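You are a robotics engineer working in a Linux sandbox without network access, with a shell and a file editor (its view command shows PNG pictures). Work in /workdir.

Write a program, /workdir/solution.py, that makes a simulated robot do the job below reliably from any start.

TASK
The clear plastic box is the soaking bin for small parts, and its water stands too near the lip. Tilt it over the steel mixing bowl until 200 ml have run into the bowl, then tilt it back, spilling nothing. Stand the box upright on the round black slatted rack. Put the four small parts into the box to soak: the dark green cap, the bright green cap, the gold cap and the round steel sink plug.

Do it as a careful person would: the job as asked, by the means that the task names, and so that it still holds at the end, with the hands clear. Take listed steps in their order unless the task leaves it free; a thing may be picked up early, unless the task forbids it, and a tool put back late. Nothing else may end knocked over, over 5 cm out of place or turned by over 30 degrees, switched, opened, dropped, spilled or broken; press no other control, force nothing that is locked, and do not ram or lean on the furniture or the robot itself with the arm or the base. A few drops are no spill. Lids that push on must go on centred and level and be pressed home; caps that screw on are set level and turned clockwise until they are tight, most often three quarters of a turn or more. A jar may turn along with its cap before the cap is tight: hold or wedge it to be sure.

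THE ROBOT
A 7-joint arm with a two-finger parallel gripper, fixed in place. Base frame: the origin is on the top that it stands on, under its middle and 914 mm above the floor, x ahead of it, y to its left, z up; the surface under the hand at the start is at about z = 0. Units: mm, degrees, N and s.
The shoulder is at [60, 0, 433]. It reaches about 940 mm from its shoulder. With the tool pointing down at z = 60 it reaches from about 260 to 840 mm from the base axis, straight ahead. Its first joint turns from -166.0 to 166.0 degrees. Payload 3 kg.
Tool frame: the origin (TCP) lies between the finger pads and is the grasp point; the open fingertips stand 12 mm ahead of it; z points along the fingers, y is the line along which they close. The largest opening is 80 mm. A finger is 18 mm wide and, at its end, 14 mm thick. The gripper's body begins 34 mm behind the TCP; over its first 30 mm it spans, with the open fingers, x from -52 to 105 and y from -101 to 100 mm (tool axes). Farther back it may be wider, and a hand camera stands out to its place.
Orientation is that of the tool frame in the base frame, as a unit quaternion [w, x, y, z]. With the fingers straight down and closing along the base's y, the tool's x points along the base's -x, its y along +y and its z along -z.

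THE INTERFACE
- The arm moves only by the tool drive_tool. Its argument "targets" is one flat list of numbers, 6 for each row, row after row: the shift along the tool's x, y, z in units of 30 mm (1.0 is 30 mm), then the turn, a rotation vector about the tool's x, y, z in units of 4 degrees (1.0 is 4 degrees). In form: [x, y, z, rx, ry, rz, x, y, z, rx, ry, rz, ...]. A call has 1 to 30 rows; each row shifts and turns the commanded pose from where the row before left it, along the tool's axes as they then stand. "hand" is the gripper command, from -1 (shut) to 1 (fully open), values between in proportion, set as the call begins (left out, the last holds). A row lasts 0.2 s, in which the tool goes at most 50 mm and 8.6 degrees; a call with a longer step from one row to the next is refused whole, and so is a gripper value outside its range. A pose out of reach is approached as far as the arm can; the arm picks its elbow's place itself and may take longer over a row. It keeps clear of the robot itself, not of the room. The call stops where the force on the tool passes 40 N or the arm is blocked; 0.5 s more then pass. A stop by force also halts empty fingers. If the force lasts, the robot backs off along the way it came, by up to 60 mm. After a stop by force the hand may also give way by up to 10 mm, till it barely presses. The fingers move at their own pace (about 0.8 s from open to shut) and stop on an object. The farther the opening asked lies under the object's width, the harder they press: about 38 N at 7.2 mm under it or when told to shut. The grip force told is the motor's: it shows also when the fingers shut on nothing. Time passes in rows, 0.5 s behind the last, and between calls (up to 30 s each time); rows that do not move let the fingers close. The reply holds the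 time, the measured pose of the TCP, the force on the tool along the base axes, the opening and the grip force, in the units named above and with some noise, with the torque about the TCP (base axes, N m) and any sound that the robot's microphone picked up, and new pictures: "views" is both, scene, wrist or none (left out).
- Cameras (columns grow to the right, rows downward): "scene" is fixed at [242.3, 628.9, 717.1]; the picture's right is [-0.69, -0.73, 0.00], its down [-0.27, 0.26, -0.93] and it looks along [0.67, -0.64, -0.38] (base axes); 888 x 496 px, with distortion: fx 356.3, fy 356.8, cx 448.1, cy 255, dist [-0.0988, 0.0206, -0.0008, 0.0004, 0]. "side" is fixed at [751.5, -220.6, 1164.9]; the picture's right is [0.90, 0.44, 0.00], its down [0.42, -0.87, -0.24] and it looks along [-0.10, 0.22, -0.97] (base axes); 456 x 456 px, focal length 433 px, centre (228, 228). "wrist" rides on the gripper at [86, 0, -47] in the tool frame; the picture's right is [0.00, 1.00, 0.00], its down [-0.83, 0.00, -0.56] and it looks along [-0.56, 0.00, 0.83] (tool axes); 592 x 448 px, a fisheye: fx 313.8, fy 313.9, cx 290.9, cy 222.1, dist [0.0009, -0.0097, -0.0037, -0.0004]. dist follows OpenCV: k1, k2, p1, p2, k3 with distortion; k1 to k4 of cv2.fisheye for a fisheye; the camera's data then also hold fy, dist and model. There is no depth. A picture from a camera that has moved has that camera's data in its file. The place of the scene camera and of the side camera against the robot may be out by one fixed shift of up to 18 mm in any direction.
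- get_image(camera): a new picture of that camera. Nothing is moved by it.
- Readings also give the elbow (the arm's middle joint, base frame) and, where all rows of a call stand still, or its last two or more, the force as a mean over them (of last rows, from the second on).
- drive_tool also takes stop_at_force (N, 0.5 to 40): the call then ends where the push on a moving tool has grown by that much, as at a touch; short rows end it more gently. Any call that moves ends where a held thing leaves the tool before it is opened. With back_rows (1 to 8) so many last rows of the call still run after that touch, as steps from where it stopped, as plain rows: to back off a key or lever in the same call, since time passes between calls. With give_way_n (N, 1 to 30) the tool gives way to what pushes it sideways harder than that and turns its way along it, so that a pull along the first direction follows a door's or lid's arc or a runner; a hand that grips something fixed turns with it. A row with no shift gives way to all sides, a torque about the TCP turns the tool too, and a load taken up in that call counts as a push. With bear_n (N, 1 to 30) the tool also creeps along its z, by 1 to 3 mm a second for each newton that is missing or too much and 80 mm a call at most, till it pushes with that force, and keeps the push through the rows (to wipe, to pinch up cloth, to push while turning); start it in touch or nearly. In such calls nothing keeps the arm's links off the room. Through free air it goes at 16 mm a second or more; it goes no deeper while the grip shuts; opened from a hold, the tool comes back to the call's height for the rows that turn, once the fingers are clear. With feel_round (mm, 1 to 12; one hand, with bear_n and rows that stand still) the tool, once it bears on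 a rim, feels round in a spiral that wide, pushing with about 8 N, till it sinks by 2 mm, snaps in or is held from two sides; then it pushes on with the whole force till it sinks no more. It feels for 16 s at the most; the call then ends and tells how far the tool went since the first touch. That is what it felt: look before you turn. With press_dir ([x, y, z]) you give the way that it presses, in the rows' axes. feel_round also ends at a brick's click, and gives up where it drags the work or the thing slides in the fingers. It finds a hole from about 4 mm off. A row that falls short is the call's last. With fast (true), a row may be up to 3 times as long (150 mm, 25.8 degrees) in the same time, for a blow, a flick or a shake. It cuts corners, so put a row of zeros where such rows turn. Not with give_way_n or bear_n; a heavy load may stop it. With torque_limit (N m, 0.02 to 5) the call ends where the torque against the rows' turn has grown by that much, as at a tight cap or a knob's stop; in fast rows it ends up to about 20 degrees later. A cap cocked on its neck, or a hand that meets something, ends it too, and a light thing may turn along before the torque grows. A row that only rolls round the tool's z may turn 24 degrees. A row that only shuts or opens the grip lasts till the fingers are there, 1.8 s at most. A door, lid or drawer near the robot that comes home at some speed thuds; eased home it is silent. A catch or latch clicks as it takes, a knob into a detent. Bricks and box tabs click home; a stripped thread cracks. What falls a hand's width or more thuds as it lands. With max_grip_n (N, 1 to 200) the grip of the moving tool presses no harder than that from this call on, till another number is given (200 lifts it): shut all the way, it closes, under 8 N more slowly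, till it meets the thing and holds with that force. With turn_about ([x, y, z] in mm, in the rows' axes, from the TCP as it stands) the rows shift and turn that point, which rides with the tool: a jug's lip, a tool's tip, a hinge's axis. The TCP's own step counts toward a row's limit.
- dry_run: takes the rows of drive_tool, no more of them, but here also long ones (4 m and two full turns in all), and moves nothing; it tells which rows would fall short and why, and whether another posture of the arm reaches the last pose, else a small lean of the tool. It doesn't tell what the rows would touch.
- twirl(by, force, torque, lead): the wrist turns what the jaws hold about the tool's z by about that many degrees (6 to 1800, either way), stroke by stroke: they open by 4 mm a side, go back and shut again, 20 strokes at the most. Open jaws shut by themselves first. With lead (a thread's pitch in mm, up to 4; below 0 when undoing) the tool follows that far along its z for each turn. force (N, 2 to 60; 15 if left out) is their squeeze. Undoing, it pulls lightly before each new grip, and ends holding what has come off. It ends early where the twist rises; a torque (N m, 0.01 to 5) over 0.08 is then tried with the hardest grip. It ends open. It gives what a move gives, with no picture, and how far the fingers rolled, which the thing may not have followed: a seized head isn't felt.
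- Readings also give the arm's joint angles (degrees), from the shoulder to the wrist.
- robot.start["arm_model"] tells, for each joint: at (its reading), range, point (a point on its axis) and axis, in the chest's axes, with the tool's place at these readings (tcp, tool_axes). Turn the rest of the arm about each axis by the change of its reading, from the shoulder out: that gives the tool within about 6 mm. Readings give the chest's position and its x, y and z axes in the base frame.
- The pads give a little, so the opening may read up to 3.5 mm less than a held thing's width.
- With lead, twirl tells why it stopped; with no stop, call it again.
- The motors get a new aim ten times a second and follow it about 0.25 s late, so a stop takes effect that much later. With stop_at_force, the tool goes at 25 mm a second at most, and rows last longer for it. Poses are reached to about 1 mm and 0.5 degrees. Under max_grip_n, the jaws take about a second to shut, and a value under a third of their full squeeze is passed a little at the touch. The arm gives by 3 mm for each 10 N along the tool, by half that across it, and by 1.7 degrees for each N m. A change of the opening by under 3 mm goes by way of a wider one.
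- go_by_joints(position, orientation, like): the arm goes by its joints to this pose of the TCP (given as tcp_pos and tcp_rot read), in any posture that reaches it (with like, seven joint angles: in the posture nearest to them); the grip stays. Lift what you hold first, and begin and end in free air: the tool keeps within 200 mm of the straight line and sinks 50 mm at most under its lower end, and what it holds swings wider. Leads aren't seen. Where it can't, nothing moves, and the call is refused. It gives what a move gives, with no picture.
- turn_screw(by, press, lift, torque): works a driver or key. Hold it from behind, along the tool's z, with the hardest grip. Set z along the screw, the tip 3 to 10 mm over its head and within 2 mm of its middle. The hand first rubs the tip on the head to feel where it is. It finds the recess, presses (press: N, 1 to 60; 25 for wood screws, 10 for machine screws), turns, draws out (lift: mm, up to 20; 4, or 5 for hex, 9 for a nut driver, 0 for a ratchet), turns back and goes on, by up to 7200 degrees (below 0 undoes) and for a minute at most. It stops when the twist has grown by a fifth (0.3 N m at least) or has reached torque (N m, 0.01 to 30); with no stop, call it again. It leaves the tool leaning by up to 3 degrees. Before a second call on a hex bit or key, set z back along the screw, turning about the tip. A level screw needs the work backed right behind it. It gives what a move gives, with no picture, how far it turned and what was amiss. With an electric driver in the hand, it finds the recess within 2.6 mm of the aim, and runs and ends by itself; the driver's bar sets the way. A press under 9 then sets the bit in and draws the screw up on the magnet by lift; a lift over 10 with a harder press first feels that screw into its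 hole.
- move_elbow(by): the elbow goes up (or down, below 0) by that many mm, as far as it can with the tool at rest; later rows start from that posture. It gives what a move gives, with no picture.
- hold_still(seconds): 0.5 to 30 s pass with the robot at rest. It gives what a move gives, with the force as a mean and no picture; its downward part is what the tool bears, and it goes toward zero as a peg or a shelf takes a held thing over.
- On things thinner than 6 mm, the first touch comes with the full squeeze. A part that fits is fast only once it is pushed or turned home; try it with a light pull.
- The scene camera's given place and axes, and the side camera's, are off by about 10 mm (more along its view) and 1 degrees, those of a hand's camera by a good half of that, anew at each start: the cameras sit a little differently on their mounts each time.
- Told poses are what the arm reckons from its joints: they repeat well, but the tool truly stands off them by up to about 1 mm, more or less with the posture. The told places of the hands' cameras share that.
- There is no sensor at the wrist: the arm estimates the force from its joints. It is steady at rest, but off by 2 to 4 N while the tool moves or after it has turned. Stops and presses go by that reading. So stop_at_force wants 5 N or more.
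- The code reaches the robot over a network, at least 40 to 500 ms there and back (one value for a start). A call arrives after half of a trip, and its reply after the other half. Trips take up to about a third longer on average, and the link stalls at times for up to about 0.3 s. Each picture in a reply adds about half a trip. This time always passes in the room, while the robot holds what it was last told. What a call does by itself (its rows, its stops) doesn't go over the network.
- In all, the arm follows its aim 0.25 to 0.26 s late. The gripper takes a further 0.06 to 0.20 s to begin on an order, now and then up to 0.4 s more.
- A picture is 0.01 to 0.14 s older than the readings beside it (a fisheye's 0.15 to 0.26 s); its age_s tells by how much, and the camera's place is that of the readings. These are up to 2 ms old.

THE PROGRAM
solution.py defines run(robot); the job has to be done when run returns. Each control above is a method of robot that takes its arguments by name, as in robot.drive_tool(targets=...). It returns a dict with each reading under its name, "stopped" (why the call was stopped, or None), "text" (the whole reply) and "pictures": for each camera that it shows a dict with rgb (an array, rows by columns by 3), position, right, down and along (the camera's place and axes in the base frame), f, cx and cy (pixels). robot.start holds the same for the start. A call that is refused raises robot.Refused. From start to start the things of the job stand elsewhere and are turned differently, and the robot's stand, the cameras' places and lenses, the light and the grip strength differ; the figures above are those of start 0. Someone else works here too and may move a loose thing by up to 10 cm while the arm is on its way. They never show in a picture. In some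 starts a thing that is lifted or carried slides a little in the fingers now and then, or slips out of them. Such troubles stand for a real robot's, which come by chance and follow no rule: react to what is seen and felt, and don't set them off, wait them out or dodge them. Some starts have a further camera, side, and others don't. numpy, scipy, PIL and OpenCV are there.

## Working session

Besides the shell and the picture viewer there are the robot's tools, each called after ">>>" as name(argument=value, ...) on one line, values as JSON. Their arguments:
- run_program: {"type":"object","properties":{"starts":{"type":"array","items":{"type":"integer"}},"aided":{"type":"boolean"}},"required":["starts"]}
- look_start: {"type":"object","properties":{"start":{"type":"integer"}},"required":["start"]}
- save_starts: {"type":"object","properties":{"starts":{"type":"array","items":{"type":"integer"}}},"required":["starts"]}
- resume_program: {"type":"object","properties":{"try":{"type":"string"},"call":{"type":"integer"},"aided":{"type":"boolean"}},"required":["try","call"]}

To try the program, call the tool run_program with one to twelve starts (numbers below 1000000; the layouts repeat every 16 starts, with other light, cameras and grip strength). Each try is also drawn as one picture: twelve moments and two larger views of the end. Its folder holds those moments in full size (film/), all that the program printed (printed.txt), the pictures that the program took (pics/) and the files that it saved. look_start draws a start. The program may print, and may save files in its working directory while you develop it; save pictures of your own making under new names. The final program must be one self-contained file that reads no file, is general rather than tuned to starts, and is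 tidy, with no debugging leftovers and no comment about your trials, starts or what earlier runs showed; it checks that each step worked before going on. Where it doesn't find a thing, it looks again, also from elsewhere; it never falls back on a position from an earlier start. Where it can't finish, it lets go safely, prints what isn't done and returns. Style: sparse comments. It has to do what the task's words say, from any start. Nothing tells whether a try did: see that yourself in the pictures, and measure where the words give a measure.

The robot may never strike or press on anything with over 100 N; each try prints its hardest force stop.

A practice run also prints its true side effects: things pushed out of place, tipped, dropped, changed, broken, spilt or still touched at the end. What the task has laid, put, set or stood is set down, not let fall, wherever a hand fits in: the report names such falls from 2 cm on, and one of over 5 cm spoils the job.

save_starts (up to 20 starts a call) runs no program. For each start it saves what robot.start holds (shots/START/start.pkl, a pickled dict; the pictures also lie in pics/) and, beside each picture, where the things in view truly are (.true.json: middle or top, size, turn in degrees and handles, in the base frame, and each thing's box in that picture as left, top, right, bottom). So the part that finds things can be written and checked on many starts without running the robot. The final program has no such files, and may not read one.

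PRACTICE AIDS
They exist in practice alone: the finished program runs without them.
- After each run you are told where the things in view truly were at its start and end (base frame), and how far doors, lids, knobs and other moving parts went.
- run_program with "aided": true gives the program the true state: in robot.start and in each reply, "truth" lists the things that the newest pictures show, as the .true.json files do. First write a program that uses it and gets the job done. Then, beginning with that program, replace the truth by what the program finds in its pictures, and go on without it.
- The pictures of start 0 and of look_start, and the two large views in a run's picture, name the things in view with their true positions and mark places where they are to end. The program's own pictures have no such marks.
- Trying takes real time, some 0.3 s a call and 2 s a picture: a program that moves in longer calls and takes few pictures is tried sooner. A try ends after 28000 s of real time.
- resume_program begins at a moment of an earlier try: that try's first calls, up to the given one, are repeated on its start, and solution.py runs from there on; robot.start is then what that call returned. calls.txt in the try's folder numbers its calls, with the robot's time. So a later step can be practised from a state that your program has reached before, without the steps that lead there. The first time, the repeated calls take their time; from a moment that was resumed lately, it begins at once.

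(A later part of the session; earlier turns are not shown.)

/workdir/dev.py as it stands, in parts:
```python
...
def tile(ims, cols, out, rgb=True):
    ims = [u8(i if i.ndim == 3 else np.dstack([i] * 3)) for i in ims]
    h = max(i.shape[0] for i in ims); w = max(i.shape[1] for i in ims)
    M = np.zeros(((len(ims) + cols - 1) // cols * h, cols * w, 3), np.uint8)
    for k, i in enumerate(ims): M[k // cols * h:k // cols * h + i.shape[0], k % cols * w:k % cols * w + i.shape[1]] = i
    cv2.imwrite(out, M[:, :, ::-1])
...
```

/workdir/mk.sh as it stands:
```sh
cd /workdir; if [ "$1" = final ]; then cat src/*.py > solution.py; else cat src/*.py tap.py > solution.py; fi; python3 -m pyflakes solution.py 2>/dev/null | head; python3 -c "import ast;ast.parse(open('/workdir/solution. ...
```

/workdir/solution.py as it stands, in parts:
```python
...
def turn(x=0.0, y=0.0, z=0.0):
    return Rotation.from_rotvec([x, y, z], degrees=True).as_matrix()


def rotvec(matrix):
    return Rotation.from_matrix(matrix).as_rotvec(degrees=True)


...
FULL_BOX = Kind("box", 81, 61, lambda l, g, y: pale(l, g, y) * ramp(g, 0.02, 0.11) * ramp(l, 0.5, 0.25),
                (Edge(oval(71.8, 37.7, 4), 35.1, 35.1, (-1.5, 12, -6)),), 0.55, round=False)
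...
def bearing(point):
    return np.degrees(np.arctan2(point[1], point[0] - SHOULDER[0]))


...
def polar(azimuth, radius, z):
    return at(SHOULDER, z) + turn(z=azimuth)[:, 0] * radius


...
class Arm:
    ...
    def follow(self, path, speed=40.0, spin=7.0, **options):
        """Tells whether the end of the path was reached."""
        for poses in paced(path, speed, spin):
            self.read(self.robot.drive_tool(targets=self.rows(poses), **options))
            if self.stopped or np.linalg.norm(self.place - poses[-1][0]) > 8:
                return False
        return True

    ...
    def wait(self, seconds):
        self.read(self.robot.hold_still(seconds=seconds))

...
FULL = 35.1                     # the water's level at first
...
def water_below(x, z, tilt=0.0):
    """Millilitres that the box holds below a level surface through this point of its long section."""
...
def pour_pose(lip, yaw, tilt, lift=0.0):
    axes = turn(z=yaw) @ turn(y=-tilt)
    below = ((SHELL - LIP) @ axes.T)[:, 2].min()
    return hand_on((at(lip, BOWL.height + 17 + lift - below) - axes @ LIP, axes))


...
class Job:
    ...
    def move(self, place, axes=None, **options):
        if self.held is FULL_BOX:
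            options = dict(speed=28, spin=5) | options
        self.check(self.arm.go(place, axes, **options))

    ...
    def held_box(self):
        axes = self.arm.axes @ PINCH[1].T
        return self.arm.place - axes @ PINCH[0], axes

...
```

View /workdir/v/m.png

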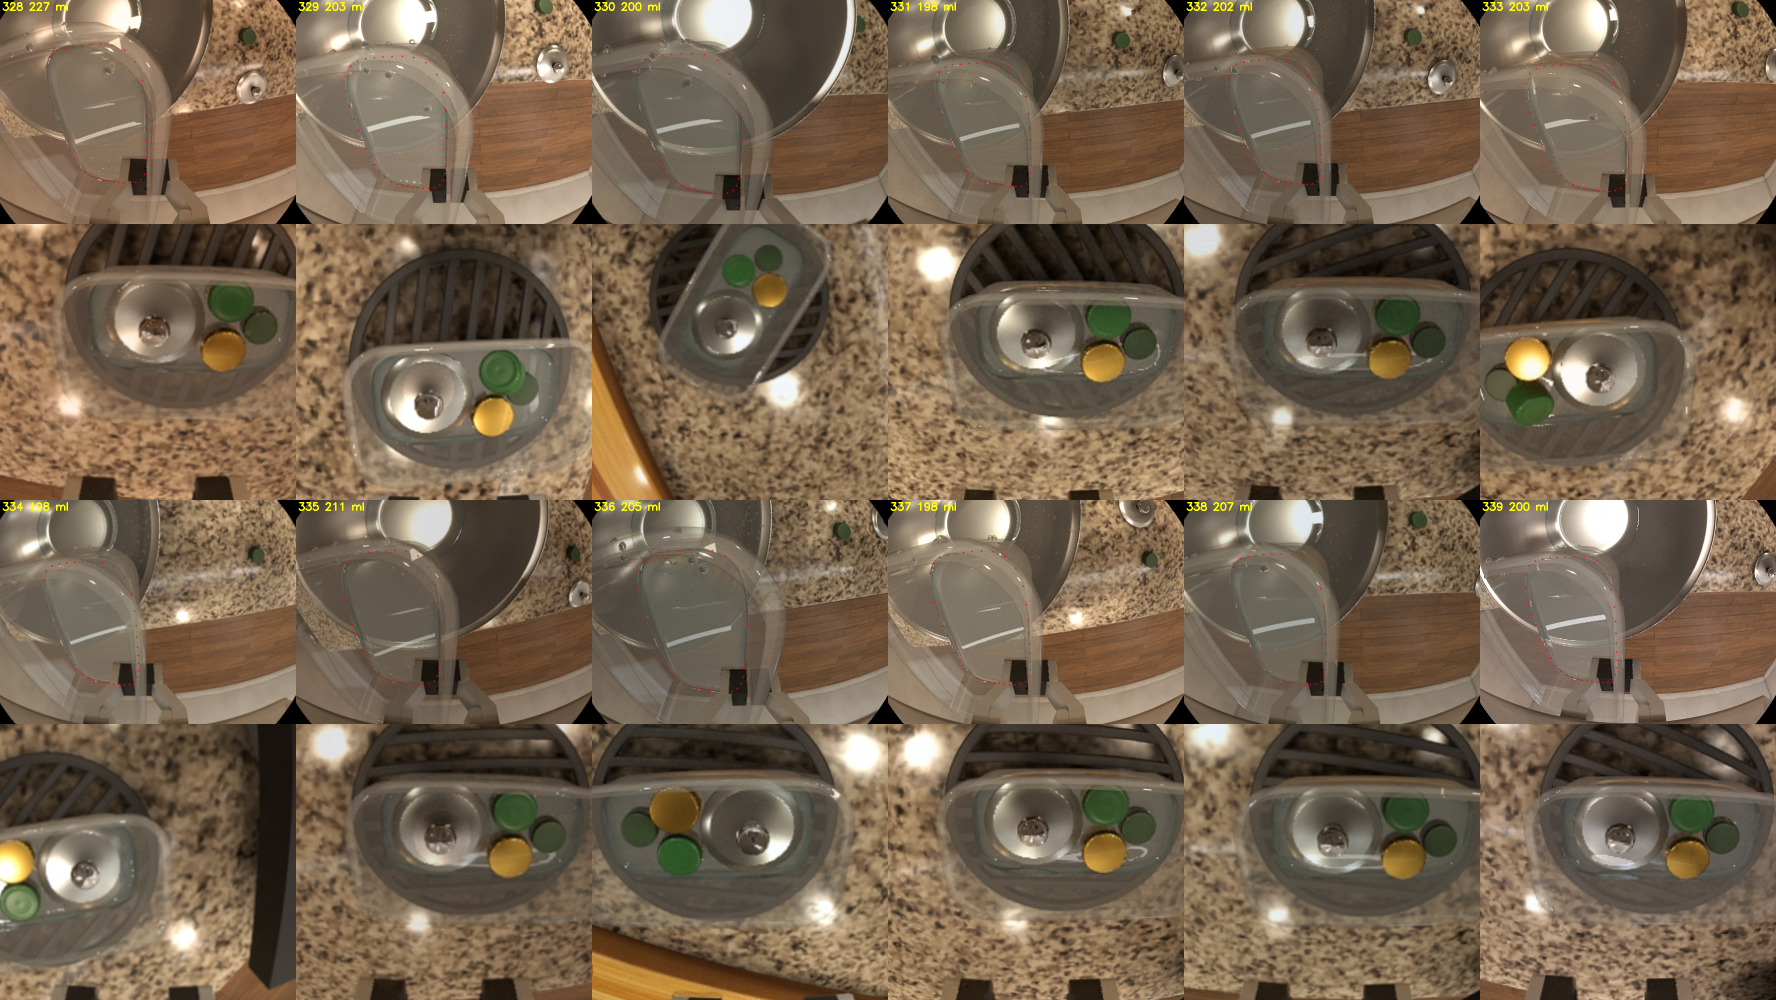

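```bash
cd /workdir && cat src/e_box.py; grep -n hold_still runs/046_start328/calls.txt runs/040_start322/calls.txt runs/040_start320/calls.txt runs/046_start330/calls.txt; sed -n 28,42p runs/046_start328/calls.txt; for d in runs/03[5-7]_*; do echo $d; done; diff <(cat runs/036_*/solution.py | tail -40) /dev/null | tail -32
```

```text
# ---------------------------------------------------------------- the box and its water

FLOOR = 4.0
RIM_HEIGHT = 59.0
FULL = 35.1                     # the water's level at first
LIP = np.array([-78.0, 0.0, RIM_HEIGHT])


def inner_half_sizes(z):
    return np.interp(z, [FLOOR, 16, FULL, 61], [66, 68.6, 71.8, 74.2]), 37.7 + 0.088 * (z - FULL)


def waterline(level, n=72):
    return oval(*inner_half_sizes(level), 4, n) + [0, 0, level]


def water_below(x, z, tilt=0.0):
    """Millilitres that the box holds below a level surface through this point of its long section."""
    xs, zs = np.meshgrid(np.arange(-74.9, 75, 0.2), np.arange(FLOOR + 0.1, 61, 0.2))
    length, width = inner_half_sizes(zs)
    breadth = 2 * width * np.maximum(1 - (xs / length) ** 4, 0) ** 0.25
    height = (xs - x) * np.sin(np.radians(tilt)) + (zs - z) * np.cos(np.radians(tilt))
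    return (breadth * ramp(height, 0.1, -0.1)).sum() * 0.04 / 1000


def poured_at(level):
    return water_below(0, FULL) - water_below(0, level)


def tilt_for(millilitres):
    return brentq(lambda tilt: water_below(0, FULL) - water_below(-74.2, 60.5, tilt) - millilitres, 10, 80, xtol=0.05)


def level_in(view, place, axes):
    """The water's level in the box at this pose, or None if it does not show."""
    levels = np.arange(FLOOR + 3, FULL + 5, 0.2)
    loops = place + np.array([waterline(level, 144) for level in levels]) @ axes.T
    strength, share = edge_strength(view, loops, (0, 15, -3), 2.0)
    scores = strength / np.maximum(share, 0.2)
    return levels[np.argmax(scores)] + 0.6 if scores.max() > 0.2 else None


def in_box(point, box):
    return (np.abs((point - box[0]) @ box[1])[:2] < inner_half_sizes(RIM_HEIGHT)).all()


RIM = rounded(81, 45, 24, 144) + [0, 0, RIM_HEIGHT]
MOUTH = waterline(RIM_HEIGHT, 144) * [1, 0.97, 1]
SHELL = np.vstack([RIM[::2], waterline(30, 36) * [1.04, 1.08, 1], waterline(0, 36) * [1.08, 1.08, 1]])

runs/046_start328/calls.txt:35:35 115.5 s hold_still
runs/046_start328/calls.txt:37:37 124.3 s hold_still
runs/040_start322/calls.txt:35:35 117.0 s hold_still
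runs/040_start322/calls.txt:37:37 125.9 s hold_still
runs/040_start320/calls.txt:35:35 103.0 s hold_still
runs/040_start320/calls.txt:37:37 111.5 s hold_still
runs/046_start330/calls.txt:35:35 107.8 s hold_still
runs/046_start330/calls.txt:37:37 116.2 s hold_still
28 87.9 s drive_tool
29 88.9 s drive_tool
30 91.0 s drive_tool
31 94.3 s drive_tool
32 98.8 s drive_tool
33 103.2 s drive_tool
34 108.8 s drive_tool
35 115.5 s hold_still
36 121.6 s drive_tool
37 124.3 s hold_still
38 125.3 s drive_tool
39 130.0 s drive_tool
40 131.0 s drive_tool
41 143.5 s drive_tool
42 145.8 s drive_tool
runs/035_start304
runs/035_start305
runs/035_start306
runs/035_start311
runs/036_start312
runs/036_start313
runs/036_start314
runs/036_start315
runs/036_start316
runs/036_start317
runs/036_start318
runs/036_start319
runs/037_start312
runs/037_start313
<             self.arm.feel(place, axes, speed=3)
<             self.let_go(28)
<         self.arm.rise(TRAVEL + 50)
< 
<     def attempt(self, steps, what):
<         try:
<             for step in steps:
<                 step()
<             return True
<         except (NotDone, self.arm.robot.Refused) as why:
<             print(f"Not done: {what}, as {why}.")
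<         with suppress(NotDone, self.arm.robot.Refused):
<             self.give_back()
<         return False
< 
<     def run(self):
<         if not (self.attempt([self.get_bearings, self.bring_box, self.pour], "the pour and all after it")
<                 and self.attempt([self.stand_box], "standing the box on the rack and filling it")):
<             return
<         for kind in PARTS:
<             self.attempt([partial(self.soak, kind)], f"soaking the {kind.name}")
<         self.attempt([self.last_look], "the last check")
< 
<     def last_look(self):
<         self.meet(RACKED_BOX, lambda: None)
<         if apart(self.seen[RACKED_BOX].place, self.seen[RACK].place) > 40:
<             raise NotDone("the box no longer stands on the middle of the rack")
<         self.give_back()
< 
< 
< def run(robot):
<     Job(robot).run()
```

```bash
cd /workdir && cat > hdump.py <<'E'
import os
os.system('sh mk.sh final')
open('solution.py','a').write('''

def run(robot):
    job = Job(robot); job.held = FULL_BOX
    place, axes = job.held_box()
    azimuth = bearing(place)
    job.move(job.arm.place + [0, 0, 40])
    lip = polar(azimuth, 520, 0)
    job.move(*pour_pose(lip, azimuth + 80, 0, 30))
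    job.arm.follow(lambda t: pour_pose(lip, azimuth + 80, 92 * t, 30), spin=3)
    job.arm.wait(10)
    print("model total", water_below(0, FULL), "tilt", rotvec(turn(z=-azimuth - 80) @ job.held_box()[1]))
''')
E
python3 hdump.py
```

```text
(no output)
```

>>> resume_program(try="runs/046_start328", call=38, aided=true)

```text
start 328: the program ran to its end; ended at 151 s after 5 calls; force stops 0; side effects: food box tipped; spilled 83 ml or g; food box is still touched; something was spilt; picture: runs/047_start328/film.png
truly, at the start (base frame, mm): food box middle [655.0, -189.0, 30.0], turned 158.0 degrees; steel mixing bowl middle [936.0, -73.0, 63.0], turned -80.0 degrees; trivet middle [422.0, -126.0, 9.0], turned -96.0 degrees; green bottle cap middle [720.0, 0.0, 8.0], turned 180.0 degrees; plug middle [708.0, 94.0, 14.0], turned -149.0 degrees; lid middle [500.0, 10.0, 10.0], turned 180.0 degrees; lid middle [400.0, 20.0, 9.0], turned 180.0 degrees
truly, at the end (base frame, mm): food box middle [583.0, 40.0, 252.0], turned 83.0 degrees; steel mixing bowl middle [936.0, -73.0, 63.0], turned -80.0 degrees; trivet middle [422.0, -126.0, 9.0], turned -96.0 degrees; green bottle cap middle [720.0, 0.0, 8.0], turned 180.0 degrees; plug middle [708.0, 94.0, 14.0], turned -149.0 degrees; lid middle [500.0, 10.0, 10.0], turned 180.0 degrees; lid middle [400.0, 20.0, 9.0], turned 180.0 degrees
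model total 289.5897522034463 tilt [-8.37329650e-02 -9.20048453e+01 -8.98231974e-02]
```

>>> resume_program(try="runs/046_start328", call=31, aided=true)

```text
start 328: the program ran to its end; ended at 120 s after 5 calls; force stops 0; side effects: food box tipped; spilled 281 ml or g; food box is still touched; something was spilt; picture: runs/048_start328/film.png
truly, at the start (base frame, mm): food box middle [655.0, -189.0, 30.0], turned 158.0 degrees; steel mixing bowl middle [936.0, -73.0, 63.0], turned -80.0 degrees; trivet middle [422.0, -126.0, 9.0], turned -96.0 degrees; green bottle cap middle [720.0, 0.0, 8.0], turned 180.0 degrees; plug middle [708.0, 94.0, 14.0], turned -149.0 degrees; lid middle [500.0, 10.0, 10.0], turned 180.0 degrees; lid middle [400.0, 20.0, 9.0], turned 180.0 degrees
truly, at the end (base frame, mm): food box middle [582.0, 48.0, 252.0], turned 82.0 degrees; steel mixing bowl middle [936.0, -73.0, 63.0], turned -80.0 degrees; trivet middle [422.0, -126.0, 9.0], turned -96.0 degrees; green bottle cap middle [720.0, 0.0, 8.0], turned 180.0 degrees; plug middle [708.0, 94.0, 14.0], turned -149.0 degrees; lid middle [500.0, 10.0, 10.0], turned 180.0 degrees; lid middle [400.0, 20.0, 9.0], turned 180.0 degrees
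model total 289.5897522034463 tilt [ 2.11112276e-02 -9.21789048e+01  1.20403961e-01]
```

>>> resume_program(try="runs/040_start322", call=38, aided=true)

```text
start 322: the program ran to its end; ended at 153 s after 5 calls; force stops 0; side effects: food box tipped; spilled 88 ml or g; food box is still touched; something was spilt; picture: runs/049_start322/film.png
truly, at the start (base frame, mm): food box middle [537.0, 324.0, 30.0], turned 20.0 degrees; steel mixing bowl middle [665.0, 644.0, 63.0], turned -14.0 degrees; trivet middle [320.0, 160.0, 9.0], turned 39.0 degrees; green bottle cap middle [509.0, 509.0, 8.0], turned -135.0 degrees; plug middle [304.0, 453.0, 14.0], turned 46.0 degrees; lid middle [346.0, 361.0, 10.0], turned -135.0 degrees; lid middle [269.0, 297.0, 9.0], turned -135.0 degrees
truly, at the end (base frame, mm): food box middle [354.0, 434.0, 252.0], turned -43.0 degrees; steel mixing bowl middle [665.0, 644.0, 63.0], turned -14.0 degrees; trivet middle [320.0, 160.0, 9.0], turned 39.0 degrees; green bottle cap middle [509.0, 509.0, 8.0], turned -135.0 degrees; plug middle [304.0, 453.0, 14.0], turned 46.0 degrees; lid middle [346.0, 361.0, 10.0], turned -135.0 degrees; lid middle [269.0, 297.0, 9.0], turned -135.0 degrees
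model total 289.5897522034463 tilt [-8.89425287e-02 -9.19720650e+01 -1.83387302e-01]
```

```bash
cd /workdir && sh mk.sh final && cmp solution.py final_046.py && echo restored
```

```text
restored
```

```bash
cd /workdir && cmp solution.py final_046.py && cmp solution.py runs/046_start339/solution.py && echo "solution.py is the build that was tried" && grep -n "#" solution.py | grep -v -- "----" && python3 - <<'E'
from dev import *
ims=[]
for n in (144,147,150,154,158,160):
    im=cv2.imread('runs/046_start338/pics/%03d_wrist.png'%n)[:,:,::-1].copy(); cv2.putText(im,str(n),(4,22),0,.8,(255,255,0),2)
    ims.append(cv2.resize(im,None,fx=.7,fy=.7,interpolation=cv2.INTER_AREA))
tile(ims,3,'v/p338.png')
E
```

```text
solution.py is the build that was tried
261:# How the parts show against the water; of the plug only the knob stands out.
374:        # The shaded side of the bright cap looks like the dark cap.
384:YAW_RANGE = (-110.0, 200.0)     # of the hand against its bearing
385:SPAN = 712.0                    # from shoulder to wrist
386:FARTHEST = 830.0                # from shoulder to a thing on the counter
387:FOLDED = (172.0, -29.0)         # elbow and wrist
569:FULL = 35.1                     # the water's level at first
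619:TRAVEL = 175.0                  # height of the TCP between things
620:CARRY = 150.0                   # height of the box's foot on its way
621:PINCH = np.array([0.0, 39.5, 46.5]), turn(x=-5) @ DOWN      # the tool on the box's long wall, in the box's frame
622:DEEPEST = 34                    # height of the TCP in the box at which the fingers clear a cap
623:WALL = 1.0, 4.5                 # openings at which the fingers hold that wall
624:WORKSPACE = np.array([550.0, 100.0, 0.0]), 650.0            # middle and half width
636:# The hand is too wide for the box's ends, so the larger caps push the first one there.
670:        self.home = None        # the tool's pose where it took what it holds
678:            self.arm.grip(20)       # until the fingers open, the loss may still stop a later move
811:        trusted = attempt > 2       # by then it has been found from several sides
```

View /workdir/v/p338.png

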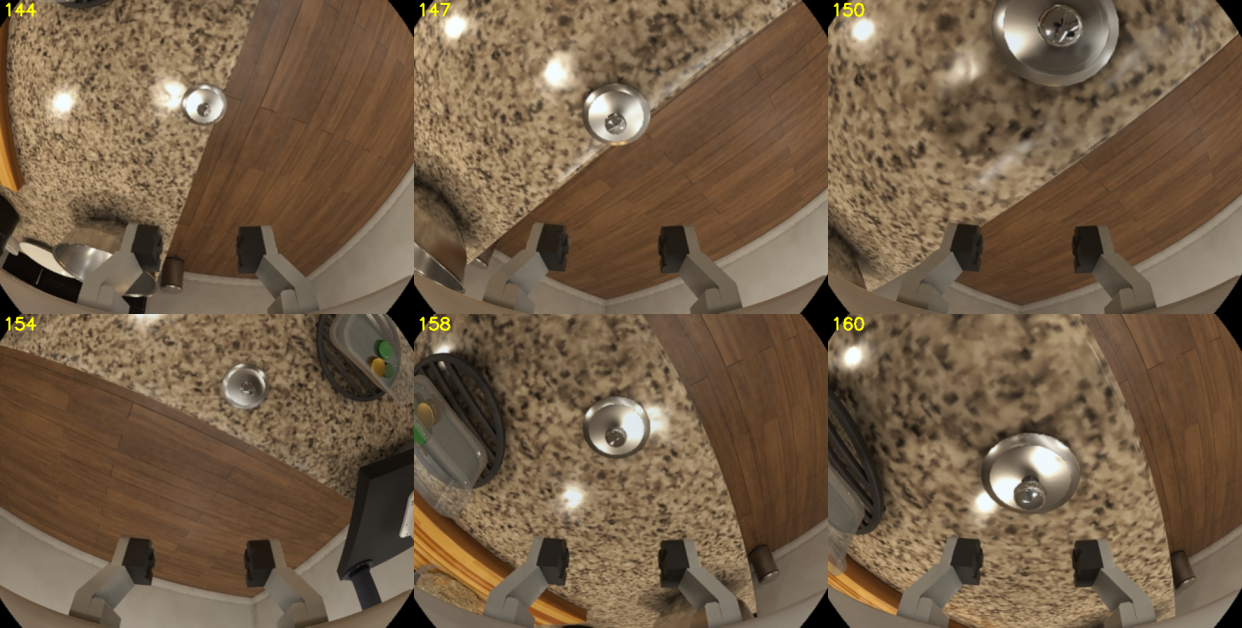

